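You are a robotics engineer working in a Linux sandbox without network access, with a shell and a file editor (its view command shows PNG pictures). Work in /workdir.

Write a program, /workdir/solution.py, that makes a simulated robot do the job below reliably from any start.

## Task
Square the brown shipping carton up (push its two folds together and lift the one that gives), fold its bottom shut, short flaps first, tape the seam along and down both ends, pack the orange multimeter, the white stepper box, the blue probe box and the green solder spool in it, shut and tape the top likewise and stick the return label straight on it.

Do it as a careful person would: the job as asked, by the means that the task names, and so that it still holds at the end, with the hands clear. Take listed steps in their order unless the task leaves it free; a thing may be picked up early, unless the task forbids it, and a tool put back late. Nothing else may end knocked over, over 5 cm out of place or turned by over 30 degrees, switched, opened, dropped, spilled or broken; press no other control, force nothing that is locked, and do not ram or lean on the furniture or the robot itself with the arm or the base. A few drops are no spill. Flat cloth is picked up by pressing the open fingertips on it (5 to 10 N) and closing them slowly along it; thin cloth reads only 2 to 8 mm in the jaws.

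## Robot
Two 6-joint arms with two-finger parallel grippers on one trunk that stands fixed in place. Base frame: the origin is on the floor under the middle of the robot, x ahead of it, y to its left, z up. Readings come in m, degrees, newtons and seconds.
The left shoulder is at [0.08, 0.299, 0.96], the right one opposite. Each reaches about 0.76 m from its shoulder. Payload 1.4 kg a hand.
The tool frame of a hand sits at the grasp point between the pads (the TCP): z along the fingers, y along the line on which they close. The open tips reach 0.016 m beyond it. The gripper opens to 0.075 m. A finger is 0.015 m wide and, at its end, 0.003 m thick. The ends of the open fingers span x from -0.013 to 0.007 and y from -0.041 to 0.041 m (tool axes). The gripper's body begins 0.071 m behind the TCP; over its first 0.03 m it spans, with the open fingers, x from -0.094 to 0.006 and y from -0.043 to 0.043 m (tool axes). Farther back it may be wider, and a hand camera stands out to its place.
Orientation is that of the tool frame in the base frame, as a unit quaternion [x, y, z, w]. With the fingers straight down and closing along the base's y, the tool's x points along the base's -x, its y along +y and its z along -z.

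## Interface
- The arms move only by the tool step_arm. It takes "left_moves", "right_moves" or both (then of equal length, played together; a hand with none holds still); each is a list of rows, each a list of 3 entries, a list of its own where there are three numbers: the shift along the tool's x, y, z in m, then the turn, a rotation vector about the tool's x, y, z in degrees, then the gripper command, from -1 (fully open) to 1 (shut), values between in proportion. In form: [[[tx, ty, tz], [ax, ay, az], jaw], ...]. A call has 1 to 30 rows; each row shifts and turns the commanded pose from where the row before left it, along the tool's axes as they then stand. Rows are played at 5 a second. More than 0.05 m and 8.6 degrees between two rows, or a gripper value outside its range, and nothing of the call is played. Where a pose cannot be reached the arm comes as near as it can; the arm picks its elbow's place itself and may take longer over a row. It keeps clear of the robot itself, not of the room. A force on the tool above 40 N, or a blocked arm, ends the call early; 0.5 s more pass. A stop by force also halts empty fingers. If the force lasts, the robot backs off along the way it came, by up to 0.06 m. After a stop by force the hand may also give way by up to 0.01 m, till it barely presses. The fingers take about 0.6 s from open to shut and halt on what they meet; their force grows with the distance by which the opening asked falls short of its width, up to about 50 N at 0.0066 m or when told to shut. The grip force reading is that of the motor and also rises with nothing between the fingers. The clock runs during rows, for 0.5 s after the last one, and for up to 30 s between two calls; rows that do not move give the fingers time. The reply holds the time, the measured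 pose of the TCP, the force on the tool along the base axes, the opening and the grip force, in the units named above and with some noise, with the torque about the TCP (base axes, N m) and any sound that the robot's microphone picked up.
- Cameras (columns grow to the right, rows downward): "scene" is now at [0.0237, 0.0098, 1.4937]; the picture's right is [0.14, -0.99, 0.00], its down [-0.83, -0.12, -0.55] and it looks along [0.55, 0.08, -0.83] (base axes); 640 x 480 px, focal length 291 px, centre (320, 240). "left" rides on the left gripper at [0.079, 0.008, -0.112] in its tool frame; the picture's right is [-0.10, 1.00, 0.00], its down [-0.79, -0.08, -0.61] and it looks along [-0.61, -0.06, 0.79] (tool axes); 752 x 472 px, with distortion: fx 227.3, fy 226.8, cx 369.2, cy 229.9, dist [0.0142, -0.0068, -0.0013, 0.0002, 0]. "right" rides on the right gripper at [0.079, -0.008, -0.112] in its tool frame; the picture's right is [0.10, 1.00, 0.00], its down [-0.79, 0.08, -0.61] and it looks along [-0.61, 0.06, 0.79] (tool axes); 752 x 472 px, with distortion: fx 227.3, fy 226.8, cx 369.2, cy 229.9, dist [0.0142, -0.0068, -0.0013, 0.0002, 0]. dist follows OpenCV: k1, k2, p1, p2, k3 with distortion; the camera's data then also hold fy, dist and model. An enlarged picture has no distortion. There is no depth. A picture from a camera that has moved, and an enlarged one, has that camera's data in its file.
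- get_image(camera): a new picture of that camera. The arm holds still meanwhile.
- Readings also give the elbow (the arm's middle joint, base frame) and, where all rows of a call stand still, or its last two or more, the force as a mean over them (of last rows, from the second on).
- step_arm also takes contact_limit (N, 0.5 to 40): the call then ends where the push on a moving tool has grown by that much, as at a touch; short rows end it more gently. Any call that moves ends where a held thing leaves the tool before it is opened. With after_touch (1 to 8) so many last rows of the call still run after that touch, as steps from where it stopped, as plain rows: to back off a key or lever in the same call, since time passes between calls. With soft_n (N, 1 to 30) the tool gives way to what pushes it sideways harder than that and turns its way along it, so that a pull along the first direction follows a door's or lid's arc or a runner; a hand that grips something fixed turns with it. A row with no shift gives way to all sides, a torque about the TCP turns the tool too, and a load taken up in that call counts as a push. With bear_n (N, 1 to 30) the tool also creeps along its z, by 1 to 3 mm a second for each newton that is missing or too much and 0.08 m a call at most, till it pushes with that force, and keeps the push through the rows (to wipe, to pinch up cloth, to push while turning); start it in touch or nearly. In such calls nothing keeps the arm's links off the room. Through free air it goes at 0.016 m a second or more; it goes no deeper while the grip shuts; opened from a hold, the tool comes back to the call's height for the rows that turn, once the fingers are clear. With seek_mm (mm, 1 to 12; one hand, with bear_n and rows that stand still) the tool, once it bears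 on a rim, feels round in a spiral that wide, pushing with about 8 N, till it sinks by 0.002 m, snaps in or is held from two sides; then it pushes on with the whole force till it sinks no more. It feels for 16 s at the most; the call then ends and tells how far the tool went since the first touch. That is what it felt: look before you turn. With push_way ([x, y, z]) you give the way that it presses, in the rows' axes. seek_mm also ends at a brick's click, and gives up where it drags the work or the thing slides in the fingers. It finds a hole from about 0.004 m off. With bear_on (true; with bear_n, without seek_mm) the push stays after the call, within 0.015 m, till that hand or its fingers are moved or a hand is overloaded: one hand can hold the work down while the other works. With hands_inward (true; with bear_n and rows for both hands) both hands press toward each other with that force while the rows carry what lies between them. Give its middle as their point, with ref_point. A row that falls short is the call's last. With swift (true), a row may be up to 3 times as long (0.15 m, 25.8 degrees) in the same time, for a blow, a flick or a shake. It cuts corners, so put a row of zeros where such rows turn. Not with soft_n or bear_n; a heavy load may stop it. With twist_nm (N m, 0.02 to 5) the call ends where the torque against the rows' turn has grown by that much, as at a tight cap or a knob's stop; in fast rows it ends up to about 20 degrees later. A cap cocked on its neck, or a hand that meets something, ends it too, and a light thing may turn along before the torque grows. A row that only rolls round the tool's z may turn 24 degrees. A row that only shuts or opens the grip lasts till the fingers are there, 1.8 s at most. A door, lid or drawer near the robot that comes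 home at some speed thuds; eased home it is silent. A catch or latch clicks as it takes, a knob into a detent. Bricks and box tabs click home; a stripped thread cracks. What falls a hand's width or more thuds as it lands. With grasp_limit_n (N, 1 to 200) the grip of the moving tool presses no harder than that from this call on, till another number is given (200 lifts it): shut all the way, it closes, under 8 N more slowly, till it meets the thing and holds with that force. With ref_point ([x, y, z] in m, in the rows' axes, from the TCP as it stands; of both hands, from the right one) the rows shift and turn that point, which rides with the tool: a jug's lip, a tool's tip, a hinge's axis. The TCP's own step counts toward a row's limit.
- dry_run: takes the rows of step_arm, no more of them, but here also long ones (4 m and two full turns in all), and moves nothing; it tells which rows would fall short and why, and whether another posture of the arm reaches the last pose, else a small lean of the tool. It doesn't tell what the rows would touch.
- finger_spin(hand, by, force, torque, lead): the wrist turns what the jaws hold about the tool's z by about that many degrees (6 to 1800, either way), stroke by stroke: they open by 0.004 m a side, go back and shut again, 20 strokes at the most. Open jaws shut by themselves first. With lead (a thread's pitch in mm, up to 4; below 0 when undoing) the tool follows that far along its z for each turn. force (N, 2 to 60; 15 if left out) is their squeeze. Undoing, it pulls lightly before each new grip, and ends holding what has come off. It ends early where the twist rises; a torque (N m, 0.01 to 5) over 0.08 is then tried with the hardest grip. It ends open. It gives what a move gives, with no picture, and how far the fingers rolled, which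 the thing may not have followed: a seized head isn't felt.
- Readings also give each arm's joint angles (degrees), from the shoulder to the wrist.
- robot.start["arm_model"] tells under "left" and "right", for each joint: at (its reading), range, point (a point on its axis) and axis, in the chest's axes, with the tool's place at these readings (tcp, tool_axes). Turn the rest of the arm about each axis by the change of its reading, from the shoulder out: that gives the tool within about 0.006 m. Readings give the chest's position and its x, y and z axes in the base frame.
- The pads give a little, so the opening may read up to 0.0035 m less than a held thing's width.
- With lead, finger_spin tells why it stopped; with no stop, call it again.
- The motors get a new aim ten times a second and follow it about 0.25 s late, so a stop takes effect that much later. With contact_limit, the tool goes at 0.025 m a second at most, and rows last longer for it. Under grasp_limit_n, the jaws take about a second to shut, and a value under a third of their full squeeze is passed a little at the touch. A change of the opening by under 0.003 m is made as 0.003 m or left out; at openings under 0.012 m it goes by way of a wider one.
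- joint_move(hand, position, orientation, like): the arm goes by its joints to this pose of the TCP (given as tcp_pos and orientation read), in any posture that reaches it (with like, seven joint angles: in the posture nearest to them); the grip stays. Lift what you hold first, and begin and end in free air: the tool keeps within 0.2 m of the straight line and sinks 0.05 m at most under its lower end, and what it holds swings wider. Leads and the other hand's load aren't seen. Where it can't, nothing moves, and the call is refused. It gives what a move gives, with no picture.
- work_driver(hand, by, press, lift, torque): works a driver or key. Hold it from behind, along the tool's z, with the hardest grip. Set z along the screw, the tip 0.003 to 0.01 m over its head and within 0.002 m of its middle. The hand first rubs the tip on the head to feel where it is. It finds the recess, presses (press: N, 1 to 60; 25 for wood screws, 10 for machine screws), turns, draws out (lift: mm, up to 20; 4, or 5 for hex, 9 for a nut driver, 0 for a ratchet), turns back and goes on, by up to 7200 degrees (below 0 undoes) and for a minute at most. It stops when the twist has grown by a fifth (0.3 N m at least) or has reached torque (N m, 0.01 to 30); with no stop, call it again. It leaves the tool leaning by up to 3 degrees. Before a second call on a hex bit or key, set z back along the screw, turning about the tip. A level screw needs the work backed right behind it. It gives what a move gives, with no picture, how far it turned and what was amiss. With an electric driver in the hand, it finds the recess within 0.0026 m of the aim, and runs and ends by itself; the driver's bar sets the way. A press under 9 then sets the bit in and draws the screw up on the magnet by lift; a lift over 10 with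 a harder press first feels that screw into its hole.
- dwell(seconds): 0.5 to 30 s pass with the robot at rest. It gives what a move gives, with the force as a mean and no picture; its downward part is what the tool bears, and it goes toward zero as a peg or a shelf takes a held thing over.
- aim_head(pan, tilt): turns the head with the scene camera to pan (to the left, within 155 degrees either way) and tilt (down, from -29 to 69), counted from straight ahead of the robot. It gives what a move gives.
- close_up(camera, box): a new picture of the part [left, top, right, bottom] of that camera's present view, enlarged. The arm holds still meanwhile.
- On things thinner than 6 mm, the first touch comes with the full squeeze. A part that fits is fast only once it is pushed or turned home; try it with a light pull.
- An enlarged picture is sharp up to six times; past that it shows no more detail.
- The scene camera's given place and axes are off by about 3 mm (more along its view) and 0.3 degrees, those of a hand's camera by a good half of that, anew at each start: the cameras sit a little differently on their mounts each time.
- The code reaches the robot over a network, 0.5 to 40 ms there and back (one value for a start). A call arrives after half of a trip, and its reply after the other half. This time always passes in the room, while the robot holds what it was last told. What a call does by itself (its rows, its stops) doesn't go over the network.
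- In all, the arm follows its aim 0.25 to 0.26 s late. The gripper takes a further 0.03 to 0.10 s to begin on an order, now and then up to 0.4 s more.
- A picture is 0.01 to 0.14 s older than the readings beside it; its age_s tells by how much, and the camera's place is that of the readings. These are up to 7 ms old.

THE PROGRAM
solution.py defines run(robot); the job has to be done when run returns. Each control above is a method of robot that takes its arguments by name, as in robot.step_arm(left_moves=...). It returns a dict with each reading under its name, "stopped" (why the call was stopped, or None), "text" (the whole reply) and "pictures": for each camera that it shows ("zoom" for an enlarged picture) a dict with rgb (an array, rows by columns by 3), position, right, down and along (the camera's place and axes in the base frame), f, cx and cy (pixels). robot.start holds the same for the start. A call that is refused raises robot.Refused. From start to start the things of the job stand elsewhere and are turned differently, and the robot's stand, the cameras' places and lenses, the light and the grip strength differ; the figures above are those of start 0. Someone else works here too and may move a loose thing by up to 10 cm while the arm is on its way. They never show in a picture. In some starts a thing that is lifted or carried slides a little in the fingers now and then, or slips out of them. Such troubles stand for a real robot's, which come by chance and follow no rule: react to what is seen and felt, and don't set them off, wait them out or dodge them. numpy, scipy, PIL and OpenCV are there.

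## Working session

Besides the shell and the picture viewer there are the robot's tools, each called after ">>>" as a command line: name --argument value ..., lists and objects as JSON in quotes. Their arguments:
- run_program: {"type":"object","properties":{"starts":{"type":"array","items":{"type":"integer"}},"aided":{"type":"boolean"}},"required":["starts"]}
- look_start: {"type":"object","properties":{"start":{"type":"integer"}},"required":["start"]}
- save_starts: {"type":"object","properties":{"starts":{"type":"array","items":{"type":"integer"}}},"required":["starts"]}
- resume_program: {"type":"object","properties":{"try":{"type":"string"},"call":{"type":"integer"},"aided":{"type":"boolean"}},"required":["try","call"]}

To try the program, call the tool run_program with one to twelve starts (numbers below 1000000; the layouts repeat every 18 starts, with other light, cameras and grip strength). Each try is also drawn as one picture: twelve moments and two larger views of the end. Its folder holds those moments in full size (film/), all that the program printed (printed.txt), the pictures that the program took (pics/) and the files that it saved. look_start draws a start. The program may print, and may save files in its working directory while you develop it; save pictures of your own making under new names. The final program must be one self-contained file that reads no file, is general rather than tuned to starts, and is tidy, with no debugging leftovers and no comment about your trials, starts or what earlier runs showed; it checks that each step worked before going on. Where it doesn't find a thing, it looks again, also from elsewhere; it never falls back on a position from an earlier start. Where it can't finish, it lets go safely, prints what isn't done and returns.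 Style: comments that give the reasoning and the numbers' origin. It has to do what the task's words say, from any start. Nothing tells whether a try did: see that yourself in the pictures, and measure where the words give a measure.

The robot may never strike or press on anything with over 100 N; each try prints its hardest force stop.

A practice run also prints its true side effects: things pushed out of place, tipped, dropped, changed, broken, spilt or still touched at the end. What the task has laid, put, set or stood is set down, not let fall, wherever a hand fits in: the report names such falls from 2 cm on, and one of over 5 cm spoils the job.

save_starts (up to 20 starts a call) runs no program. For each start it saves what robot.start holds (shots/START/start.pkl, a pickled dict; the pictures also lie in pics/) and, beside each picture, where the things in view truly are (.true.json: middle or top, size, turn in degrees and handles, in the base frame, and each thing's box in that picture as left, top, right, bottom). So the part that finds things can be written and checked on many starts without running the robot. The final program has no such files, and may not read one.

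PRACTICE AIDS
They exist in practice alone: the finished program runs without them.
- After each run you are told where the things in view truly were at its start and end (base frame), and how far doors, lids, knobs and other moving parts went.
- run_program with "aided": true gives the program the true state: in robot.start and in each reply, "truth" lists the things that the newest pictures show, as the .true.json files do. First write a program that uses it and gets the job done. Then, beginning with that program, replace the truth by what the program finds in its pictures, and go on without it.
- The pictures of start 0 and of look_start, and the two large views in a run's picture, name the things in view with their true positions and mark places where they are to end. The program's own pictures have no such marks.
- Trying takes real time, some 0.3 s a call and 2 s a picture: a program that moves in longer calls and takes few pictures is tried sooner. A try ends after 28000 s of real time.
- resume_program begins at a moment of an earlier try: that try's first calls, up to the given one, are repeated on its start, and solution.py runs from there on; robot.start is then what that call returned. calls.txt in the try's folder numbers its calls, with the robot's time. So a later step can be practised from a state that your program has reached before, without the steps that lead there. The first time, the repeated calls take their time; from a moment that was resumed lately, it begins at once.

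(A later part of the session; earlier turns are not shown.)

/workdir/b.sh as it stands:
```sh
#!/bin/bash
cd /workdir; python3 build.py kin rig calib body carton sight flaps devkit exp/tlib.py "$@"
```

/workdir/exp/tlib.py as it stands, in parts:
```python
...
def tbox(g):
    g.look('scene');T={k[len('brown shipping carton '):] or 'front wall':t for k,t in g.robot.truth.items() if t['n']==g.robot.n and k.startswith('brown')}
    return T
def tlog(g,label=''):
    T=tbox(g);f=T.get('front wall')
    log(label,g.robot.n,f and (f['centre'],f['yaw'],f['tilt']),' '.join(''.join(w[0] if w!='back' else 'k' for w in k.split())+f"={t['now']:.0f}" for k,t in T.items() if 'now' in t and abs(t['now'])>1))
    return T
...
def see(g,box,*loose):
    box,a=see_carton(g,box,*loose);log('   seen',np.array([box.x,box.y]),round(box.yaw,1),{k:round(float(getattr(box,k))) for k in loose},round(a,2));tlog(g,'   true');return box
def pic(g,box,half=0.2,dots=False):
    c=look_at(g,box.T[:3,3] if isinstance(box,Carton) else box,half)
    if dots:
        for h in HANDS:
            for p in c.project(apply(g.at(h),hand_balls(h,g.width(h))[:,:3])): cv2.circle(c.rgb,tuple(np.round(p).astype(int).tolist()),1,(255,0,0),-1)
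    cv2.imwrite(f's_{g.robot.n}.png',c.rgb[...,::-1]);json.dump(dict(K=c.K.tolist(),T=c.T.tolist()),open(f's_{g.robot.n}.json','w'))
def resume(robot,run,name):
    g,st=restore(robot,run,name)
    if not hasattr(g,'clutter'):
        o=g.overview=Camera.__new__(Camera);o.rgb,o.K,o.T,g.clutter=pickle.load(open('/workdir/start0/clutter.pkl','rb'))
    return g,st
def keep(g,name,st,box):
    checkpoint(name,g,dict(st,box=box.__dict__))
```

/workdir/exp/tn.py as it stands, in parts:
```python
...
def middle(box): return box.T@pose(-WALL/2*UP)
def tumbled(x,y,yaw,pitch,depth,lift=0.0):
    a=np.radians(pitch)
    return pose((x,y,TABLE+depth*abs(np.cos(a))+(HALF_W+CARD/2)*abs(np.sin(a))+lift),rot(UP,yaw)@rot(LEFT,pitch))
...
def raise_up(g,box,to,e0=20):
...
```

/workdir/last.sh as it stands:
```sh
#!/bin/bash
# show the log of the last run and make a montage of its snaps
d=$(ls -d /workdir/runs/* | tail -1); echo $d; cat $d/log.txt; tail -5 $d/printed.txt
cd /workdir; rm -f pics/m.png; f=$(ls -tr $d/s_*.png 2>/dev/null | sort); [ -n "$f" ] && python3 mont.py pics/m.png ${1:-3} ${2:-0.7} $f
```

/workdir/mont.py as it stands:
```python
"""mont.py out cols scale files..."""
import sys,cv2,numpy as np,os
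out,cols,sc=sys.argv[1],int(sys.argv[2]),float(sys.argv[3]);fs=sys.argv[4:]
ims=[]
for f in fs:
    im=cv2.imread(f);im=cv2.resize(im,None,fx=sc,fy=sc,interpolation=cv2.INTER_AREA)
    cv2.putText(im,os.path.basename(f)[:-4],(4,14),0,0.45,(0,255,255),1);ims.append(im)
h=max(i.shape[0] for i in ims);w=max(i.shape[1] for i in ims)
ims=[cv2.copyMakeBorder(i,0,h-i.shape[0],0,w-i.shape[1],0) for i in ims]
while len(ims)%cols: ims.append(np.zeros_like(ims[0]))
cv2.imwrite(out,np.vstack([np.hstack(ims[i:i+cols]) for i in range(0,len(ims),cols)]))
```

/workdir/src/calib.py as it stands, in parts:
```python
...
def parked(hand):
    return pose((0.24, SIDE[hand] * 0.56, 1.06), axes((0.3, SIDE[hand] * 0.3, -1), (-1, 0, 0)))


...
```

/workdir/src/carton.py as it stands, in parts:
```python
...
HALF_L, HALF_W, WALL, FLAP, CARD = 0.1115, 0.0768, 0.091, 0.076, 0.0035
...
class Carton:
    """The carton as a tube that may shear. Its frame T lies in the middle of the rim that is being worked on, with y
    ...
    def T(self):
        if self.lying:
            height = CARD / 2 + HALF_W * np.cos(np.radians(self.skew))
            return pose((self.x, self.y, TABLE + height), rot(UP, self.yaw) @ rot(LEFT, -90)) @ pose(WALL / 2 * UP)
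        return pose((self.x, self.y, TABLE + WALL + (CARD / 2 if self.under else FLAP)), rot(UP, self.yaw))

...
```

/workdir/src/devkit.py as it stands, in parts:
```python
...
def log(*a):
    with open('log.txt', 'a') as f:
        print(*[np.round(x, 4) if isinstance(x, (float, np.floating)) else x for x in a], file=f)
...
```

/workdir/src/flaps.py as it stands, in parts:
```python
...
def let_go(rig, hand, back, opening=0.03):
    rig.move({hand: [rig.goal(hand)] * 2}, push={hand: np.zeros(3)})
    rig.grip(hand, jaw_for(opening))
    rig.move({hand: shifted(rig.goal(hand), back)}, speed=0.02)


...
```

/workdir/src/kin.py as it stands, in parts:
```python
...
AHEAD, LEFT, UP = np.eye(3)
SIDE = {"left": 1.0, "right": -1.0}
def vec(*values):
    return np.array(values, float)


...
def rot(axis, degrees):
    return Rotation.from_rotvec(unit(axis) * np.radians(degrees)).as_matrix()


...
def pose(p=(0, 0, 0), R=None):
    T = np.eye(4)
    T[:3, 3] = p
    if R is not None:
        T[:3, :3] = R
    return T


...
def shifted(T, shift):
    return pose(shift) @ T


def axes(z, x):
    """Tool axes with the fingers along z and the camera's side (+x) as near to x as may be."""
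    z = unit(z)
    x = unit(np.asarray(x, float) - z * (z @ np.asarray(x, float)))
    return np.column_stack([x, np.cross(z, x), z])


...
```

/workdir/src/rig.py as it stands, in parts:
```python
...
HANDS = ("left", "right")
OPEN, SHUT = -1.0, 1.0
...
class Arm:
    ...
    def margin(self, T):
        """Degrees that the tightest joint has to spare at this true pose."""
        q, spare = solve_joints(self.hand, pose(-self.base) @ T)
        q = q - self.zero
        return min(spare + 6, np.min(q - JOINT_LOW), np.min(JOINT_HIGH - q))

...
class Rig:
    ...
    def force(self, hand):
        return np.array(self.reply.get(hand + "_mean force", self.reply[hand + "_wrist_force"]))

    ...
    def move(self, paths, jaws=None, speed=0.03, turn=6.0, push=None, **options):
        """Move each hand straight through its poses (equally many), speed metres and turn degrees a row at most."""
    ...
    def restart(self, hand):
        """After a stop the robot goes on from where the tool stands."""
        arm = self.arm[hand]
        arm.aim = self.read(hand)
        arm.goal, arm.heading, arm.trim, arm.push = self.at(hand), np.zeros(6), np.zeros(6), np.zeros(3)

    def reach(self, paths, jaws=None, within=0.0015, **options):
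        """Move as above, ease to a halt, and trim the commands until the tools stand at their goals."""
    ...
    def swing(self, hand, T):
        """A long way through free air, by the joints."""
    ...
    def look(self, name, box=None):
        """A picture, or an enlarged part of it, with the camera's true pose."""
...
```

```bash
cd /workdir && cat src/body.py src/carton.py src/flaps.py src/devkit.py exp/tlib.py exp/tn.py exp/e35.py exp/e36.py
```

```text
from rig import *

# One finger's outline in the tool frame, measured in side views of the hand: x, z and the thickness there.
FINGER = np.array([(0.005, 0.016, 0.003), (-0.008, 0.016, 0.003), (-0.03, -0.008, 0.008), (-0.06, -0.04, 0.018), (-0.095, -0.056, 0.022),
                   (-0.095, -0.071, 0.022), (0.005, -0.071, 0.022), (0.005, -0.053, 0.022), (0.005, -0.005, 0.007), (0.005, 0.016, 0.003)])


def beads(points, radius, gap):
    """Balls (x, y, z, radius) strung along a line of points."""
    points = np.asarray(points, float)
    centres = np.vstack([np.linspace(a, b, 2 + int(np.linalg.norm(b - a) / gap)) for a, b in zip(points, points[1:])])
    return np.column_stack([centres, np.full(len(centres), radius)])


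def hand_balls(hand, width):
    """The gripper as balls in the tool frame: fingers, plate, motor and camera."""
    parts = []
    for side in (1, -1):
        for out in (0, 1):
            parts.append(beads([(x, side * (width / 2 + out * thick), z) for x, z, thick in FINGER], 0.0, 0.012))
    parts.append(beads([(-0.087, -0.036, -0.079), (-0.002, -0.036, -0.079), (-0.002, 0.036, -0.079), (-0.087, 0.036, -0.079), (-0.087, -0.036, -0.079)], 0.008, 0.012))
    parts.append(beads([(-0.044, 0, -0.1), (-0.044, 0, -0.175)], 0.033, 0.02))
    parts.append(beads([(-0.07, 0, -0.098), (-0.082, 0, -0.098)], 0.018, 0.02))
    parts.append(beads([(-0.01, 0, -0.124), (0.07, 0.008 * SIDE[hand], -0.124)], 0.005, 0.012))
    parts.append([(0.081, 0.008 * SIDE[hand], -0.121, 0.016)])
    return np.vstack(parts)


def arm_balls(hand, T, width):
    """The whole arm as balls in the base frame, with the tool at T."""
    frames = links(hand, solve_joints(hand, T)[0])
    own = hand_balls(hand, width)
    own[:, :3] = apply(T, own[:, :3])
    wrist_motor = apply(frames[3], [(WRIST_LINK, 0, 0.04), (WRIST_LINK, 0, 0.07)])
    elbow, wrist = frames[2][:3, 3], frames[3][:3, 3]
    return np.vstack([own, beads(wrist_motor, 0.036, 0.03), beads([apply(frames[2], (0.04, 0, FOREARM_RISE)), wrist], 0.04, 0.03),
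                      beads([frames[1][:3, 3], elbow], 0.045, 0.04)])


class Block:
    """A box, its upright edges rounded if need be (as far as to a cylinder)."""

    def __init__(self, name, T, size, rounding=0.0):
        self.name, self.T, self.half, self.rounding = name, T, np.asarray(size, float) / 2, rounding

    def corners(self):
        turn = np.radians(np.arange(0, 360, 15) + 7.5) if self.rounding else np.radians((45, 135, 225, 315))
        round_ = np.column_stack([np.cos(turn), np.sin(turn)])
        flat = np.sign(round_) * (self.half[:2] - self.rounding) + self.rounding * round_
        return apply(self.T, [(x, y, z) for x, y in flat for z in (-self.half[2], self.half[2])])

    def distance(self, balls):
        d = np.abs(apply(inv(self.T), balls[:, :3])) - self.half
        flat = d[:, :2] + self.rounding
        d = np.column_stack([np.linalg.norm(np.maximum(flat, 0), axis=1) + np.minimum(flat.max(1), 0) - self.rounding, d[:, 2]])
        return np.linalg.norm(np.maximum(d, 0), axis=1) + np.minimum(d.max(1), 0) - balls[:, 3]


def clearance(balls, blocks):
    return min((block.distance(balls).min() for block in blocks), default=1.0)
from body import *

# The carton, measured to the middle of its card: half length, half width, wall height, flap length, card thickness.
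HALF_L, HALF_W, WALL, FLAP, CARD = 0.1115, 0.0768, 0.091, 0.076, 0.0035
# The short flaps hinge one card lower than the long ones.
SHORT_DROP = 0.004
# Each wall and its flap are named by where they stand; this is the way out of the carton there.
OUT = {"far": AHEAD, "near": -AHEAD, "left": LEFT, "right": -LEFT}


@dataclass
class Carton:
    """The carton as a tube that may shear. Its frame T lies in the middle of the rim that is being worked on, with y
    along the seam and z out of that end: upwards, or towards the robot while it lies on its near wall."""
    x: float
    y: float
    yaw: float
    skew: float = 0.0  # degrees from square; below 0 the far wall stands to the right of the near one
    lying: bool = False
    under: float = 0.0  # the flaps of the other end; a flap is at 0 in line with its wall and at 90 when shut
    far: float = 0.0
    near: float = 0.0
    left: float = 0.0
    right: float = 0.0

    @property
    def T(self):
        if self.lying:
            height = CARD / 2 + HALF_W * np.cos(np.radians(self.skew))
            return pose((self.x, self.y, TABLE + height), rot(UP, self.yaw) @ rot(LEFT, -90)) @ pose(WALL / 2 * UP)
        return pose((self.x, self.y, TABLE + WALL + (CARD / 2 if self.under else FLAP)), rot(UP, self.yaw))

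    def way(self, x=0.0, y=0.0, z=0.0):
        return self.T[:3, :3] @ vec(x, y, z)

    def flap(self, name, angle=0.0):
        """A frame in the middle of the hinge with z along the flap, in the carton's own axes where the flap is upright."""
        shear, out = rot(UP, self.skew), OUT[name]
        hinge = pose(HALF_W * shear @ out) if out[0] else pose(HALF_L * out - SHORT_DROP * UP, shear)
        return self.T @ hinge @ pose(R=rot(np.cross(out, UP), angle))

    def on_flap(self, name, angle, r, off=0.0, along=0.0):
        """The point r from the hinge, off the flap's middle plane outwards, and along the hinge from its middle."""
        return apply(self.flap(name, angle), r * UP + off * OUT[name] + along * np.abs(np.cross(UP, OUT[name])))

    def blocks(self):
        blocks = []
        for name, out in OUT.items():
            flat = vec(CARD, 2 * HALF_L, 0) if out[0] else vec(2 * HALF_W, CARD, 0)
            drop, slots = (0.0, -0.009 * LEFT) if out[0] else (SHORT_DROP, -0.009 * AHEAD)
            lower_hinge = self.flap(name) @ pose((2 * drop - WALL) * UP, rot(np.cross(out, UP), 180 - self.under))
            blocks += [Block(name + " wall", self.flap(name) @ pose((drop - WALL / 2) * UP), flat + (WALL - 2 * drop) * UP),
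                       Block(name + " flap", self.flap(name, getattr(self, name)) @ pose(FLAP / 2 * UP), flat + slots + FLAP * UP),
                       Block(name + " lower flap", lower_hinge @ pose(FLAP / 2 * UP), flat + slots + FLAP * UP)]
        return blocks


def leaning(frame, tip, toward_y, toward_x=0.0, roll=0.0, own=TIP):
    """A hand over tip (a base-frame point) with its jaws along the frame's x and its camera towards y, then rolled and leant."""
    R = frame[:3, :3] @ rot(LEFT, toward_x) @ rot(AHEAD, -toward_y) @ axes(-UP, LEFT) @ rot(UP, roll)
    return pose(np.asarray(tip, float) - R @ own, R)
from sight import *


def other(hand):
    return "left" if hand == "right" else "right"


def pinch(rig, hand, T, back, opening=0.04):
    """Come in along back with open jaws and shut them on the card at T; True if they hold it."""
    rig.arm[hand].push_at = TIP
    rig.swing(hand, shifted(T, back + 0.03 * UP))
    rig.move({hand: shifted(T, back)}, {hand: jaw_for(opening)})
    rig.reach({hand: T}, speed=0.02)
    rig.grip(hand, SHUT)
    return rig.grip(hand, SHUT) > 0.0015


def let_go(rig, hand, back, opening=0.03):
    rig.move({hand: [rig.goal(hand)] * 2}, push={hand: np.zeros(3)})
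    rig.grip(hand, jaw_for(opening))
    rig.move({hand: shifted(rig.goal(hand), back)}, speed=0.02)


def crease_force(name, angle):
    """What a fingertip 0.06 m from the hinge has to push with; a crease is stiffest just before it breaks."""
    if name in ("far", "near"):
        return np.interp(angle, (0, 15, 30, 60, 90), (0, 7, 8, 5, 4))
    return 4.2 * min(1, angle / 12)


def push_flap(rig, box, hand, name, finger, angles, forces=None):
    """Take a flap through these angles with a fingertip, while the other hand pushes back as hard."""
    holder = other(hand)
    forces = [crease_force(name, a) for a in angles] if forces is None else forces
    # The push stays flatter than the flap's normal, so that friction never drags the fingertip down to the hinge.
    slopes = np.interp(angles, (0, 30, 60, 90, 180), (-5, 8, 45, 90, 180))
    pushes = np.array([-force * box.flap(name, slope)[:3, :3] @ OUT[name] for slope, force in zip(slopes, forces)])
    bearing = rig.arm[holder].push * UP
    return rig.move({hand: [finger(a) for a in angles], holder: [rig.goal(holder)] * len(angles)}, speed=0.008,
                    push={hand: pushes, holder: bearing - pushes * (1, 1, 0)})
from rig import *
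import pickle, os, json, time
np.set_printoptions(precision=4, suppress=True, linewidth=170)
LOG = []
def log(*a):
    with open('log.txt', 'a') as f:
        print(*[np.round(x, 4) if isinstance(x, (float, np.floating)) else x for x in a], file=f)
class Counted:
    def __init__(self, robot, n=0):
        self._r, self.n, self.start, self.Refused, self.truth = robot, n, robot.start, robot.Refused, {}
        self._note(robot.start)
    def _note(self, r):
        for t in r.get('truth', []) or []: self.truth[t['name']] = dict(t, n=self.n)
    def __getattr__(self, name):
        f = getattr(self._r, name)
        def call(**kw):
            self.n += 1
            r = f(**kw); self._note(r)
            if r.get('stopped'): log('  STOPPED call', self.n, name, r['stopped'])
            t = r.get('text', '')
            for line in t.split('\n'):
                if any(w in line.lower() for w in ('sound', 'short', 'heard', 'left the')) and name != 'dry_run': log('  NOTE call', self.n, line[:300])
            return r
        return call
def checkpoint(name, rig, state=None):
    robot, rig.robot = rig.robot, None
    pickle.dump(dict(n=robot.n, rig={k: v for k, v in rig.__dict__.items() if k not in ('arm', 'full', 'overview')}, overview=rig.overview.__dict__, arms={h: a.__dict__ for h, a in rig.arm.items()}, state=state), open(f'ck_{name}.pkl', 'wb'))
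    rig.robot = robot
    log('CHECKPOINT', name, 'call', robot.n, 't', rig.reply['t'])
def restore(robot, run, name):
    d = pickle.load(open(f'/workdir/runs/{run}/ck_{name}.pkl', 'rb'))
    rig = Rig.__new__(Rig); rig.__dict__.update(d['rig']); rig.robot = Counted(robot, d['n']); rig.arm = {}
    for h, a in d['arms'].items():
        rig.arm[h] = Arm(h, a['aim']); rig.arm[h].__dict__.update(a)
    if 'full' in (d['state'] or {}):
        rig.full = Camera.__new__(Camera); rig.full.K, rig.full.T = d['state']['full']
    if not hasattr(rig, 'offset'):
        rig.offset = np.zeros(3); rig.shift_frame(vec(0.005, 0, 0.002)); rig.grey = vec(68, 76, 83)
    if 'overview' in d: rig.overview = Camera.__new__(Camera); rig.overview.__dict__.update(d['overview'])
    return rig, d['state']
def snap(rig, name, centre=None, half=110, cam='scene'):
    if centre is None: c = rig.look(cam)
    else:
        u, v = rig.full.project(centre) if cam == 'scene' else centre
        u = np.clip(u, half, 640 - half); v = np.clip(v, half * .75, 480 - half * .75)
        c = rig.look(cam, (u - half, v - half * .75, u + half, v + half * .75))
    cv2.imwrite(f's_{name}.png', c.rgb[..., ::-1]); json.dump(dict(K=c.K.tolist(), T=c.T.tolist()), open(f's_{name}.json', 'w'))
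    return c
def show(rig, label, hands=HANDS):
    log(label, f'[{rig.robot.n}]', *[f"{h[0]}: p{rig.at(h)[:3,3]} miss{((rig.at(h)[:3,3]-rig.goal(h)[:3,3])*1000).round(1)} F{rig.force(h)} w{rig.width(h)}" for h in hands])
def angles(rig):
    T = rig.robot.truth
    o = ''
    for k, t in T.items():
        if t['n'] != rig.robot.n: continue
        if 'now' in t: o += ''.join(w[0] for w in k.split()[3:]).upper() + ('k' if 'back' in k else '') + f"={t['now']:.0f} "
        elif k == 'brown shipping carton' or 'gun' in k: o += f"{k.split()[-1]}{t['centre']} yaw{t['yaw']} tilt{t['tilt']} "
    log('   truth', o)
def rec(rig, hands=HANDS):
    with open('rec.pkl', 'ab') as f:
        for h in hands:
            pickle.dump(dict(h=h, aim=rig.arm[h].aim, q=rig.joints(h), read=rig.read(h), F=rig.force(h), M=np.array(rig.reply[h + '_ft_torque']), mean=h + '_mean force' in rig.reply), f)
def hsnap(rig, name, hand, point, half=60):
    """close-up of a world point with a hand camera"""
    c = rig.look(hand); u, v = c.project(point)
    u = np.clip(u, half, 752 - half); v = np.clip(v, half * .628, 472 - half * .628)
    c = rig.look(hand, (u - half, v - half * .628, u + half, v + half * .628))
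    cv2.imwrite(f's_{name}.png', c.rgb[..., ::-1]); json.dump(dict(K=c.K.tolist(), T=c.T.tolist()), open(f's_{name}.json', 'w'))
    return c
def run(robot):
    try: trial(robot)
    except Failed as e: log('Failed:', e)
def frame(x,y,yaw): return pose((x,y,0.738),rot(UP,yaw))
def tbox(g):
    g.look('scene');T={k[len('brown shipping carton '):] or 'front wall':t for k,t in g.robot.truth.items() if t['n']==g.robot.n and k.startswith('brown')}
    return T
def tlog(g,label=''):
    T=tbox(g);f=T.get('front wall')
    log(label,g.robot.n,f and (f['centre'],f['yaw'],f['tilt']),' '.join(''.join(w[0] if w!='back' else 'k' for w in k.split())+f"={t['now']:.0f}" for k,t in T.items() if 'now' in t and abs(t['now'])>1))
    return T
def true_box(g):
    """standing box's frame from the truth, in calibrated coordinates"""
    T=tbox(g);f=T['front wall'];yaw=wrap(f['yaw']+90,180)
    c=np.array(f['centre'])+rot(UP,f['yaw']+90)@vec(0.0768,0,0)
    return frame(c[0]-0.005,c[1],yaw)
def flaps(g):
    T=tbox(g);return {k:t['now'] for k,t in T.items() if 'now' in t}
def need(ok,what):
    if not ok: log('FAILED',what);raise Failed(what)
def see(g,box,*loose):
    box,a=see_carton(g,box,*loose);log('   seen',np.array([box.x,box.y]),round(box.yaw,1),{k:round(float(getattr(box,k))) for k in loose},round(a,2));tlog(g,'   true');return box
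def pic(g,box,half=0.2,dots=False):
    c=look_at(g,box.T[:3,3] if isinstance(box,Carton) else box,half)
    if dots:
        for h in HANDS:
            for p in c.project(apply(g.at(h),hand_balls(h,g.width(h))[:,:3])): cv2.circle(c.rgb,tuple(np.round(p).astype(int).tolist()),1,(255,0,0),-1)
    cv2.imwrite(f's_{g.robot.n}.png',c.rgb[...,::-1]);json.dump(dict(K=c.K.tolist(),T=c.T.tolist()),open(f's_{g.robot.n}.json','w'))
def resume(robot,run,name):
    g,st=restore(robot,run,name)
    if not hasattr(g,'clutter'):
        o=g.overview=Camera.__new__(Camera);o.rgb,o.K,o.T,g.clutter=pickle.load(open('/workdir/start0/clutter.pkl','rb'))
    return g,st
def keep(g,name,st,box):
    checkpoint(name,g,dict(st,box=box.__dict__))
Z=vec(0,0,0)
def middle(box): return box.T@pose(-WALL/2*UP)
def tumbled(x,y,yaw,pitch,depth,lift=0.0):
    a=np.radians(pitch)
    return pose((x,y,TABLE+depth*abs(np.cos(a))+(HALF_W+CARD/2)*abs(np.sin(a))+lift),rot(UP,yaw)@rot(LEFT,pitch))
def lay_down(g,box,to,F=8):
    def own(h,out):
        s=SIDE[h];lean,tx,edge={'left':(58,-70,-0.007),'right':(22,-80,0.004)}[h]
        return leaning(np.eye(4),vec(0,s*(HALF_L+CARD/2+out),-0.01),s*lean,tx,0,vec(edge,0,0.016))
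    both=lambda C,out:{h:C@own(h,out) for h in HANDS}
    sq=lambda C,F:{h:-SIDE[h]*F*C[:3,1] for h in HANDS}
    C0=middle(box)
    for h in HANDS:
        g.arm[h].push_at=TIP;g.swing(h,shifted(C0@own(h,0.025),0.08*UP))
    g.move(both(C0,0.025),{h:jaw_for(0.04) for h in HANDS});g.reach(both(C0,0.012))
    g.move(both(C0,0),speed=0.004);g.move({h:[T]*4 for h,T in both(C0,0).items()},push=sq(C0,F));show(g,'clasped');tlog(g)
    path=[]
    for s in np.linspace(0,1,13):
        x,y,yaw=(1-s)*vec(box.x,box.y,box.yaw)+s*vec(to.x,to.y,to.yaw)
        depth=np.interp(s,(0,0.5,1),(WALL/2+FLAP,WALL/2+FLAP,WALL/2+FLAP))
        path.append(tumbled(x,y,yaw,90*s,depth,0.02+0.005*np.sin(np.pi*s)))
    path.append(shifted(path[-1],-0.021*UP))
    log('margin',[[round(g.arm[h].margin(C@own(h,0))) for C in path] for h in HANDS])
    for part in (path[:1],path[1:2],path[2:3],path[3:5],path[5:8],path[8:11],path[11:]):
        g.move({h:[C@own(h,0) for C in part] for h in HANDS},speed=0.005,turn=3,push={h:[sq(C,F)[h] for C in part] for h in HANDS});tlog(g);C=part[-1];log('     ',*[(h,(C[:3,:3].T@felt(g,h)).round(1),apply(inv(C)@g.at(h),TIP)) for h in HANDS]);len(part)>1 and pic(g,C0[:3,3],0.2)
    C=path[-1]
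    g.move({h:[C@own(h,0)]*4 for h in HANDS},push=sq(C,0))
    g.move(both(C,0.025),speed=0.008);tlog(g,'free')
    g.move({h:shifted(T,0.12*UP) for h,T in both(C,0.04).items()})
    for h in HANDS: g.swing(h,parked(h))
    return to
def raise_up(g,box,to,e0=20):
    h='right';depth=WALL/2+(CARD/2 if box.under else FLAP)
    own=lambda e:inv(middle(box))@leaning(box.T,box.on_flap('far',0,0.048,0,-0.035),-50,e,180)
    C0=middle(box);edge=apply(C0,(-HALF_W-CARD/2,0,-depth));axis=box.way(y=1)
    tipped=lambda a:pose(edge,rot(axis,a))@pose(-edge)@C0
    T=C0@own(e0);back=box.way(0.015,-0.02,0.05)
    g.arm[h].push_at=TIP;g.swing(h,shifted(T,back+0.06*UP));g.move({h:shifted(T,back)},{h:jaw_for(0.05)});g.reach({h:T},speed=0.015);pic(g,box,0.15,True)
    g.grip(h,jaw_for(0.02));g.move({h:[tipped(a)@own(e0-a) for a in (e0/2,e0)]},speed=0.008);tlog(g,'tipped')
    g.grip(h,SHUT);need(g.grip(h,SHUT)>0.0015,'raise pinch');tlog(g,'shut')
    p=tipped(e0)[:3,3];path=[]
    for s in np.linspace(0,1,9)[1:]:
        x,y,yaw=vec(*p[:2],box.yaw)+min(1,1.3*s)*(vec(to.x,to.y,to.yaw)-vec(*p[:2],box.yaw))
        path.append(tumbled(x,y,yaw,(e0-90)*(1-s),depth,0.025*max(np.sin(np.pi*s),0)**0.6)@own(0))
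    log('margins',round(g.arm[h].margin(T)),[round(g.arm[h].margin(T)) for T in path])
    for part in (path[:3],path[3:6],path[6:]):
        g.move({h:part},speed=0.01,turn=4);show(g,'p',[h]);tlog(g)
    g.settle(h);pic(g,to,0.2)
    return to
def trial(robot):
    g,st=resume(robot,'060_start0','taped');g.robot.n=411;g.reply=robot.start
    for h in HANDS: g.restart(h)
    box=see(g,Carton(0.517,-0.031,2,-2.6,False,0,90,90,90,90))
    def own(h,out,z=0):
        s=SIDE[h]
        return leaning(np.eye(4),vec(0,s*(HALF_L+CARD/2+out),z-0.005),s*62,-72,90+90*s,vec(0.004,0,0.016))
    both=lambda C,out,z=0:{h:C@own(h,out,z) for h in HANDS}
    sq=lambda C,F:{h:-SIDE[h]*F*C[:3,1] for h in HANDS}
    C0=middle(box);F=10
    for h in HANDS:
        g.arm[h].push_at=TIP;g.swing(h,shifted(C0@own(h,0.04),0.1*UP))
    g.move(both(C0,0.025),{h:jaw_for(0.04) for h in HANDS});g.reach(both(C0,0.012))
    g.move(both(C0,0),speed=0.004);g.move({h:[T]*4 for h,T in both(C0,0).items()},push=sq(C0,F));tlog(g,f'F{F}')
    for p,z in ((0,0.02),(5,0.025),(10,0.025),(15,0.025),(22,0.025),(30,0.025),(45,0.025),(60,0.025),(75,0.025),(90,0.02),(90,0)):
        C=tumbled(box.x-0.03*p/90,box.y,box.yaw,p,WALL/2+FLAP,z)
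        g.move({h:[T] for h,T in both(C,0).items()},speed=0.005,turn=3,push=sq(C,F));T=tbox(g)
        log(p,round(C[2,3],3),[(k[0],t['centre'][2],t['tilt'] if 'tilt' in t else '') for k,t in T.items() if k.endswith('wall')],*[(h[0],(C[:3,:3].T@felt(g,h)).round().tolist(),(1000*apply(inv(C)@g.at(h),TIP)).round().tolist()) for h in HANDS])
        if p in (15,60): pic(g,C[:3,3],0.2)
    g.move({h:[C@own(h,0)]*4 for h in HANDS},push=sq(C,0))
    g.move(both(C,0.025),speed=0.008);tlog(g,'free')
    g.move({h:shifted(T,0.12*UP) for h,T in both(C,0.04).items()})
    for h in HANDS: g.swing(h,parked(h))
    box=see(g,Carton(box.x-0.03,box.y,box.yaw,lying=True,under=90));pic(g,box);keep(g,'lying',st,box)
def trial(robot):
    g,st=resume(robot,'060_start0','taped');g.robot.n=411;g.reply=robot.start
    for h in HANDS: g.restart(h)
    box=see(g,Carton(0.517,-0.031,2,-2.6,False,0,90,90,90,90))
    def own(h,out,z=0):
        s=SIDE[h]
        return leaning(np.eye(4),vec(0,s*(HALF_L+CARD/2+out),z-0.005),s*62,-72,90+90*s,vec(0.004,0,0.016))
    both=lambda C,out,z=0:{h:C@own(h,out,z) for h in HANDS}
    sq=lambda C,F:{h:-SIDE[h]*F*C[:3,1] for h in HANDS}
    C0=middle(box);F=17
    for h in HANDS:
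        g.arm[h].push_at=TIP;g.swing(h,shifted(C0@own(h,0.04),0.1*UP))
    g.move(both(C0,0.025),{h:jaw_for(0.04) for h in HANDS});g.reach(both(C0,0.012))
    g.move(both(C0,0),speed=0.004);g.move({h:[T]*4 for h,T in both(C0,0).items()},push=sq(C0,F));tlog(g,f'F{F}')
    for p,z in ((0,0.02),(5,0.025),(10,0.025),(15,0.025),(22,0.025),(30,0.025),(45,0.025),(60,0.025),(75,0.025),(90,0.02),(90,0)):
        C=tumbled(box.x-0.03*p/90,box.y,box.yaw,p,WALL/2+FLAP,z)
        g.move({h:[T] for h,T in both(C,0).items()},speed=0.005,turn=3,push=sq(C,F));T=tbox(g)
        log(p,round(C[2,3],3),T['left wall']['centre'][2],T.get('front wall',{}).get('tilt'),g.force('left'),g.force('right'))
        if p in (15,60): pic(g,C[:3,3],0.2)
    g.move({h:[C@own(h,0)]*4 for h in HANDS},push=sq(C,0))
    g.move(both(C,0.025),speed=0.008);tlog(g,'free')
    g.move({h:shifted(T,0.12*UP) for h,T in both(C,0.04).items()})
    for h in HANDS: g.swing(h,parked(h))
    box=see(g,Carton(box.x-0.03,box.y,box.yaw,lying=True,under=90));pic(g,box);keep(g,'lying',st,box)
```

```bash
cd /workdir && ls runs | tail -5 && ls runs/070*/ && cat runs/070*/log.txt | head -40
```

```text
066_start0
067_start0
068_start0
069_start0
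070_start0
calls.txt
ck_lying.pkl
film
film.png
log.txt
pics
printed.txt
s_429.json
s_429.png
s_438.json
s_438.png
s_453.json
s_453.png
solution.py
   seen [ 0.515  -0.0336] 2.6 {} 0.92
   true 413 ([0.436, -0.036, 0.861], -88.0, 90) 
F17 420 ([0.437, -0.035, 0.862], -88.0, 90) lbf=90 lw=87 fbf=90 kbf=90 kw=93 rbf=90 rw=87
0 0.882 0.876 91 [ 4.7 15.2 -6.9] [  6.7 -16.6  -6.2]
5 0.893 0.885 95 [ 4.6 15.2 -7.9] [  1.7 -14.5  -5.1]
10 0.898 0.895 100 [ 0.9 15.9 -7. ] [  0.  -14.6  -5.6]
15 0.903 0.901 105 [-2.1 15.5 -6.5] [  0.4 -13.6  -5.9]
22 0.907 0.908 112 [-2.1 17.2 -4.7] [  0.2 -14.8  -5.6]
30 0.909 0.871 90 [-2.9 14.5 -4.3] [  0.4 -13.7  -5.9]
45 0.906 0.869 90 [-3.6 13.7 -2.8] [ -7.3 -11.8   0.5]
60 0.894 0.868 90 [-9.6 12.7  2.2] [-6.9 -9.9  2.8]
75 0.872 0.861 90 [-8.1 11.9  7.4] [-10.6 -10.    2.2]
90 0.839 0.861 90 [-7.8  7.3 11. ] [-10.8  -9.6   3.5]
90 0.819 0.861 90 [-5.4 11.1 14.1] [-11.7 -11.3   9.1]
free 447 ([0.395, -0.013, 0.876], -85.0, 90) lbf=90 lw=87 fbf=90 kbf=90 kw=93 rbf=90 rw=87
   seen [ 0.5149 -0.018 ] 5.6 {} 0.74
   true 452 ([0.392, -0.03, 0.861], -84.0, 90) 
CHECKPOINT lying call 453 t 480.2
```

```bash
cd /workdir && cat > exp/e37.py <<'EOF'
def trial(robot):
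    g,st=resume(robot,'060_start0','taped');g.robot.n=411;g.reply=robot.start
    for h in HANDS: g.restart(h)
    box=see(g,Carton(0.517,-0.031,2,-2.6,False,0,90,90,90,90))
    beta,gam=38,15
    def own(h,out,back=0):
        s=SIDE[h];R=rot(LEFT,gam)@rot(UP,-s*beta)@axes(AHEAD,-UP)
        pad=vec(-0.0015,np.sign(R[1,1])*s*0.0375,0.016)
        return pose(vec(-HALF_W+0.03-back,s*(HALF_L+CARD/2+out),-0.005)-R@pad,R),pad
    both=lambda C,out,back=0:{h:C@own(h,out,back)[0] for h in HANDS}
    sq=lambda C,F:{h:-SIDE[h]*F*C[:3,1] for h in HANDS}
    C0=middle(box);F=8
    plan=((0,0.02),(10,0.02),(20,0.02),(30,0.02),(45,0.02),(60,0.02),(75,0.02),(90,0.015),(90,0))
    Cs=[tumbled(box.x-0.05*p/90,box.y,box.yaw,p,WALL/2+FLAP,z) for p,z in plan]
    log('margin',[[round(g.arm[h].margin(both(C,0)[h])) for C in Cs] for h in HANDS])
    for h in HANDS:
        g.arm[h].push_at=own(h,0)[1];g.swing(h,shifted(both(C0,0.04,0.02)[h],0.1*UP))
    g.move(both(C0,0.025,0.01),{h:OPEN for h in HANDS});g.reach(both(C0,0.012))
    g.move(both(C0,0),speed=0.004);g.move({h:[T]*4 for h,T in both(C0,0).items()},push=sq(C0,F));tlog(g,f'F{F}');pic(g,C0[:3,3],0.2)
    for (p,z),C in zip(plan,Cs):
        g.move({h:[T] for h,T in both(C,0).items()},speed=0.008,turn=4,push=sq(C,F));T=tbox(g)
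        log(p,round(C[2,3],3),T.get('left wall',{}).get('centre'),T.get('front wall',{}).get('tilt'),g.force('left'),g.force('right'))
        if p in (30,60): pic(g,C[:3,3],0.2)
    g.move({h:[T]*4 for h,T in both(C,0).items()},push=sq(C,0))
    g.move(both(C,0.025),speed=0.008);tlog(g,'free')
    g.move({h:shifted(T,0.12*UP) for h,T in both(C,0.04).items()})
    for h in HANDS: g.swing(h,parked(h))
    box=see(g,Carton(box.x-0.05,box.y,box.yaw,lying=True,under=90));pic(g,box);keep(g,'lying',st,box)
EOF
./b.sh exp/gunlib.py exp/flib.py exp/tp.py exp/tn.py exp/e37.py
```

```text
(no output)
```

>>> resume_program --try "063_start0" --call 411 --aided true

```text
start 0: the program ran to its end; ended at 479 s after 40 calls; force stops 0; side effects: none; picture: runs/071_start0/film.png
truly, at the start (base frame, m): brown shipping carton middle [0.487, 0.125, 0.742], turned -90.0 degrees; orange multimeter middle [0.372, 0.333, 0.755], turned 164.0 degrees; brown shipping carton inside top [0.447, 0.125, 0.818], turned -90.0 degrees; white stepper box middle [0.362, 0.445, 0.759], turned -40.0 degrees; blue probe box middle [0.495, 0.316, 0.752], turned -167.0 degrees; green solder spool middle [0.492, -0.36, 0.754], turned -75.0 degrees; return label middle [0.597, 0.36, 0.815], turned -90.0 degrees; brown shipping carton back bottom flap middle [0.403, -0.025, 0.751], turned to 0.0 degrees (shut 90.0, open 0.0); brown shipping carton left bottom flap middle [0.407, 0.16, 0.748], turned to 0.0 degrees (shut 90.0, open 0.0); brown shipping carton front bottom flap middle [0.403, 0.125, 0.742], turned to 0.0 degrees (shut 90.0, open 0.0); brown shipping carton back wall middle [0.487, -0.025, 0.751], turned to 178.0 degrees (shut 90.0, open 0.0); brown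 shipping carton left wall middle [0.487, 0.16, 0.748], turned to 2.0 degrees (shut 90.0, open 0.0); brown shipping carton left top flap middle [0.567, 0.16, 0.748], turned to 0.0 degrees (shut 90.0, open 0.0); brown shipping carton back top flap middle [0.571, -0.025, 0.751], turned to 0.0 degrees (shut 90.0, open 0.0); white sleeve middle [0.399, 0.586, 0.762], turned 90.0 degrees; label feeder middle [0.623, 0.36, 0.777], turned -90.0 degrees
truly, at the end (base frame, m): brown shipping carton middle [0.464, -0.033, 0.895], turned -87.0 degrees; orange multimeter middle [0.372, 0.333, 0.755], turned 164.0 degrees; brown shipping carton inside top [0.503, -0.031, 0.819], turned -87.0 degrees; white stepper box middle [0.362, 0.445, 0.759], turned -40.0 degrees; blue probe box middle [0.495, 0.316, 0.752], turned -167.0 degrees; green solder spool middle [0.492, -0.36, 0.754], turned -75.0 degrees; return label middle [0.597, 0.36, 0.815], turned -90.0 degrees; white sleeve middle [0.399, 0.586, 0.762], turned 90.0 degrees; digit tube middle [0.457, -0.565, 0.778], turned -104.0 degrees; white sleeve middle [0.399, 0.612, 0.762], turned 90.0 degrees; digit tube middle [0.457, -0.519, 0.778], turned -82.0 degrees; digit tube middle [0.457, -0.611, 0.778], turned -65.0 degrees; white sleeve middle [0.399, 0.638, 0.762], turned 90.0 degrees; white sleeve middle [0.399, 0.664, 0.762], turned 90.0 degrees; ball castor middle [0.444, 0.625, 0.765], turned -90.0 degrees; red thumb nut middle [0.358, 0.734, 0.746], turned -90.0 degrees
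truly, parts that move: brown shipping carton back bottom flap turns from 90 (shut) to 0 (open) degrees: 0 at the start, 0 to 90.1 on the way, 90 at the end; brown shipping carton left bottom flap turns from 90 (shut) to 0 (open) degrees: 0 at the start, 0 to 89.9 on the way, 89.8 at the end; brown shipping carton front bottom flap turns from 90 (shut) to 0 (open) degrees: 0 at the start, 0 to 90.2 on the way, 90.1 at the end; brown shipping carton back wall turns from 90 (shut) to 0 (open) degrees: 178 at the start, 92.6 to 178 on the way, 92.6 at the end; brown shipping carton left wall turns from 90 (shut) to 0 (open) degrees: 2 at the start, 2 to 87.4 on the way, 87.4 at the end; brown shipping carton left top flap turns from 90 (shut) to 0 (open) degrees: 0 at the start, 0 to 0 on the way, -0 at the end; brown shipping carton back top flap turns from 90 (shut) to 0 (open) degrees: 0 at the start, 0 to 0 on the way, 0 at the end; brown shipping carton front top flap turns from 90 (shut) to 0 (open) degrees: -0.3 at the start, -0.3 to -0.3 on the way, -0.3 at the end
```

```bash
cd /workdir && ./last.sh 2 0.7
```

```text
/workdir/runs/071_start0
   seen [ 0.515  -0.0336] 2.6 {} 0.92
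   true 413 ([0.436, -0.036, 0.861], -88.0, 90) 
margin [[15, 28, 37, 47, 63, 56, 39, 23, 26], [17, 27, 37, 48, 53, 41, 21, -1, 3]]
F8 421 ([0.436, -0.039, 0.861], -88.0, 90) lbf=90 lw=87 fbf=90 kbf=90 rbf=90 rw=87
0 0.882 [0.509, 0.073, 0.882] 90 [ 0.8  6.  -7. ] [-0.6 -7.4 -7.4]
10 0.893 [0.504, 0.074, 0.898] 100 [-1.4  5.3 -6.3] [-0.6 -4.6 -6.6]
20 0.901 [0.499, 0.075, 0.906] 110 [-0.5  4.7 -7.5] [-1.3 -4.  -6.3]
30 0.904 [0.492, 0.074, 0.904] 122 [-7.2  8.1 -3.1] [-7.4 -5.2 -2.5]
45 0.901 [0.484, 0.075, 0.902] 137 [-8.2  7.7 -1.9] [-8.6 -5.  -3.8]
60 0.889 [0.477, 0.074, 0.888] 153 [-8.9  8.3 -3.3] [-9.5 -5.2 -2.5]
75 0.867 [0.468, 0.074, 0.866] 167 [-10.5   6.7  -3.6] [-11.   -5.5  -3.6]
90 0.834 [0.459, 0.076, 0.833] 179 [-13.3   8.7  -1.7] [-17.1  -5.3  -3.7]
90 0.819 [0.456, 0.074, 0.821] 178 [0.6 5.3 3.7] [ 3.6 -5.   3.4]
free 445 ([0.464, -0.033, 0.895], -87.0, 180) lbf=90 lw=87 fbf=90 kbf=90 rbf=90 rw=87
   seen [ 0.4655 -0.0304] 4.8 {} 0.83
   true 450 ([0.464, -0.033, 0.895], -87.0, 180) 
CHECKPOINT lying call 451 t 478.8
```

View /workdir/pics/m.png

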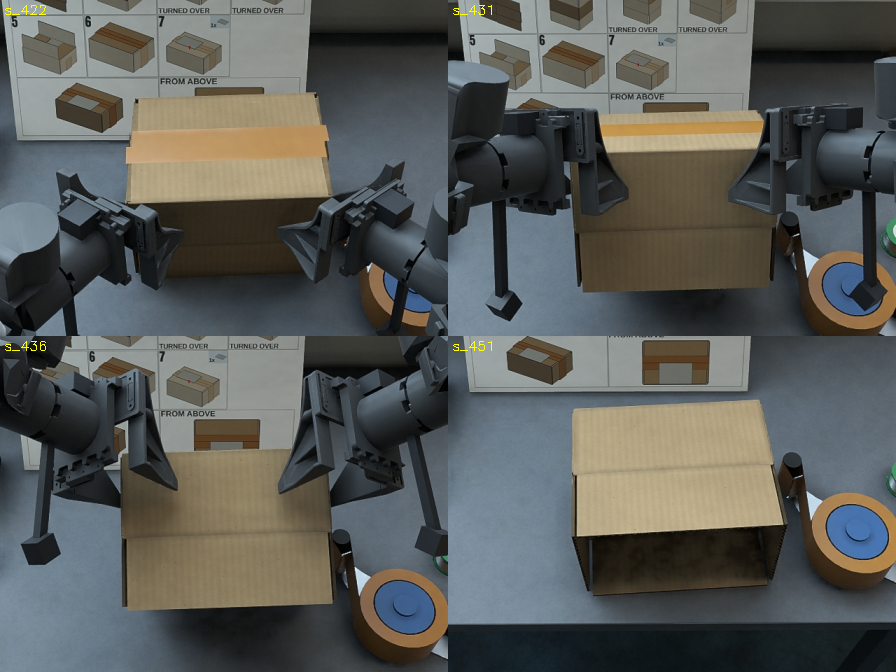

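```bash
cd /workdir && cp exp/e37.py exp/e37_ok.py && cat > exp/e38.py <<'EOF'
def trial(robot):
    g,st=resume(robot,'071_start0','lying');box=Carton(**st['box'])
    box=raise_up(g,box,Carton(0.45,-0.02,0,box.skew,False,90))
    let_go(g,'right',vec(0,-0.02,0.06));g.swing('right',parked('right'))
    box=see(g,box);pic(g,box);keep(g,'upright',st,box)
    c=g.look('scene');cv2.imwrite('s_999.png',c.rgb[...,::-1])
EOF
./b.sh exp/gunlib.py exp/flib.py exp/tp.py exp/tn.py exp/e38.py
```

```text
(no output)
```

>>> resume_program --try "071_start0" --call 451 --aided true

```text
start 0: the program ran to its end; ended at 493 s after 12 calls; force stops 0; side effects: none; picture: runs/072_start0/film.png
truly, at the start (base frame, m): brown shipping carton middle [0.487, 0.125, 0.742], turned -90.0 degrees; orange multimeter middle [0.372, 0.333, 0.755], turned 164.0 degrees; brown shipping carton inside top [0.447, 0.125, 0.818], turned -90.0 degrees; white stepper box middle [0.362, 0.445, 0.759], turned -40.0 degrees; blue probe box middle [0.495, 0.316, 0.752], turned -167.0 degrees; green solder spool middle [0.492, -0.36, 0.754], turned -75.0 degrees; return label middle [0.597, 0.36, 0.815], turned -90.0 degrees; brown shipping carton back bottom flap middle [0.403, -0.025, 0.751], turned to 0.0 degrees (shut 90.0, open 0.0); brown shipping carton left bottom flap middle [0.407, 0.16, 0.748], turned to 0.0 degrees (shut 90.0, open 0.0); brown shipping carton front bottom flap middle [0.403, 0.125, 0.742], turned to 0.0 degrees (shut 90.0, open 0.0); brown shipping carton back wall middle [0.487, -0.025, 0.751], turned to 178.0 degrees (shut 90.0, open 0.0); brown shipping carton left wall middle [0.487, 0.16, 0.748], turned to 2.0 degrees (shut 90.0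, open 0.0); brown shipping carton left top flap middle [0.567, 0.16, 0.748], turned to 0.0 degrees (shut 90.0, open 0.0); brown shipping carton back top flap middle [0.571, -0.025, 0.751], turned to 0.0 degrees (shut 90.0, open 0.0); white sleeve middle [0.399, 0.586, 0.762], turned 90.0 degrees; label feeder middle [0.623, 0.36, 0.777], turned -90.0 degrees
truly, at the end (base frame, m): brown shipping carton middle [0.505, -0.026, 0.895], turned -86.0 degrees; orange multimeter middle [0.372, 0.333, 0.755], turned 164.0 degrees; white stepper box middle [0.362, 0.445, 0.759], turned -40.0 degrees; blue probe box middle [0.495, 0.316, 0.752], turned -167.0 degrees; green solder spool middle [0.492, -0.36, 0.754], turned -75.0 degrees; return label middle [0.597, 0.36, 0.815], turned -90.0 degrees; brown shipping carton front top flap middle [0.421, -0.031, 0.894], turned to 1.6 degrees (shut 90.0, open 0.0); brown shipping carton right top flap middle [0.432, -0.146, 0.819], turned to 0.0 degrees (shut 90.0, open 0.0); brown shipping carton right wall middle [0.512, -0.141, 0.818], turned to 87.4 degrees (shut 90.0, open 0.0); brown shipping carton front bottom flap middle [0.551, -0.023, 0.857], turned to 90.1 degrees (shut 90.0, open 0.0); brown shipping carton back top flap middle [0.422, -0.038, 0.743], turned to 1.3 degrees (shut 90.0, open 0.0); brown shipping carton left top flap middle [0.419, 0.077, 0.818], turned to -0.0 degrees (shut 90.0, open 0.0); brown shipping carton back bottom flap middle [0.551, -0.03, 0.78], turned to 90.0 degrees (shut 90.0, open 0.0); brown shipping carton left bottom flap middle [0.543, 0.047, 0.82], turned to 89.8 degrees (shut 90.0, open 0.0); brown shipping carton back wall middle [0.505, -0.033, 0.742], turned to 92.6 degrees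 (shut 90.0, open 0.0); brown shipping carton left wall middle [0.498, 0.082, 0.818], turned to 87.4 degrees (shut 90.0, open 0.0)
truly, parts that move: brown shipping carton back bottom flap turns from 90 (shut) to 0 (open) degrees: 0 at the start, 0 to 90.1 on the way, 90 at the end; brown shipping carton left bottom flap turns from 90 (shut) to 0 (open) degrees: 0 at the start, 0 to 89.9 on the way, 89.8 at the end; brown shipping carton front bottom flap turns from 90 (shut) to 0 (open) degrees: 0 at the start, 0 to 90.2 on the way, 90.1 at the end; brown shipping carton back wall turns from 90 (shut) to 0 (open) degrees: 178 at the start, 92.6 to 178 on the way, 92.6 at the end; brown shipping carton left wall turns from 90 (shut) to 0 (open) degrees: 2 at the start, 2 to 87.4 on the way, 87.4 at the end; brown shipping carton left top flap turns from 90 (shut) to 0 (open) degrees: 0 at the start, 0 to 0 on the way, -0 at the end; brown shipping carton back top flap turns from 90 (shut) to 0 (open) degrees: 0 at the start, 0 to 5.2 on the way, 1.3 at the end; brown shipping carton front top flap turns from 90 (shut) to 0 (open) degrees: -0.3 at the start, -0.3 to 12.5 on the way, 1.6 at the end
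```

```bash
cd /workdir && ./last.sh 2 0.7
```

```text
/workdir/runs/072_start0
tipped 461 ([0.505, -0.026, 0.895], -86.0, 180) ftf=2 rw=87 fbf=90 ktf=1 rbf=90 lw=87 kbf=90 lbf=90
FAILED raise pinch
Failed: raise pinch
```

View /workdir/pics/m.png

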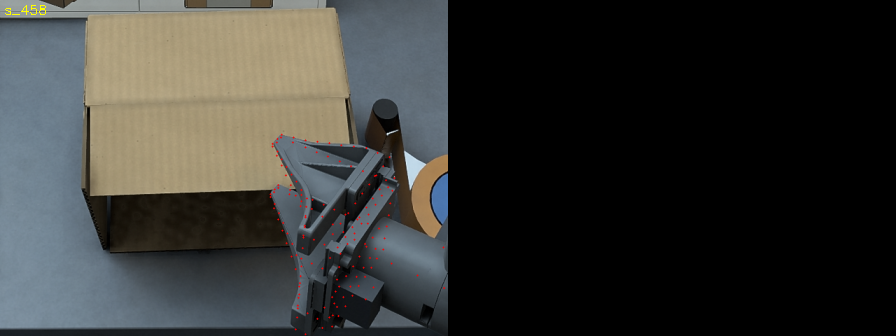

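```bash
cd /workdir && sed -n '/^def trial/,$p' runs/032_start0/solution.py | head -50; cat runs/032_start0/log.txt; tail -12 runs/072_start0/calls.txt | cut -c1-200; python3 mont.py pics/m.png 3 0.5 $(ls runs/072_start0/film/* | tail -6)
```

```text
in 138 ([0.501, 0.023, 0.742], -89.0, 0) rw=84 lw=84 kw=96
w 0.0027 0.0027
shut 143 ([0.49, 0.028, 0.747], -89.0, 5) rw=83 lw=83 kw=97 kbf=-10
[12, 30, 41, 53, 60, 60, 56, 49, 41, 31]
p [144] r: p[0.4124 0.0062 1.01  ] miss[-2.4 -3.1 -6.7] F[-6.7 -2.6 -4.1] w0.0027
 145 ([0.387, 0.023, 0.825], -90.0, 42) rw=82 lw=82 kw=98 kbf=-2
p [147] r: p[0.4546 0.015  1.0377] miss[ 2.  -0.9 -5.7] F[-8.1 -3.5 -5.7] w0.0027
 148 ([0.36, 0.032, 0.877], -91.0, 64) rw=82 lw=82 kw=98 kbf=-2
p [150] r: p[0.5092 0.0174 0.9678] miss[ 2.4 -0.4  3.5] F[-14.3  -3.2  -5. ] w0.0027
 151 ([0.359, 0.039, 0.862], -90.0, 89) rw=82 lw=82 kw=98
open 154 ([0.359, 0.038, 0.861], -90.0, 90) rw=82 lw=82 kw=98
free 156 ([0.359, 0.038, 0.861], -90.0, 90) rw=82 lw=82 kw=98
CHECKPOINT up call 158 t 150.7
452 480.7 s joint_move
453 481.6 s step_arm
454 483.6 s step_arm
455 484.7 s step_arm
456 485.8 s step_arm
457 487.0 s step_arm
458 487.0 s close_up
459 488.3 s step_arm
460 490.9 s step_arm
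461 490.9 s get_image
462 492.2 s step_arm
463 493.4 s step_arm
```

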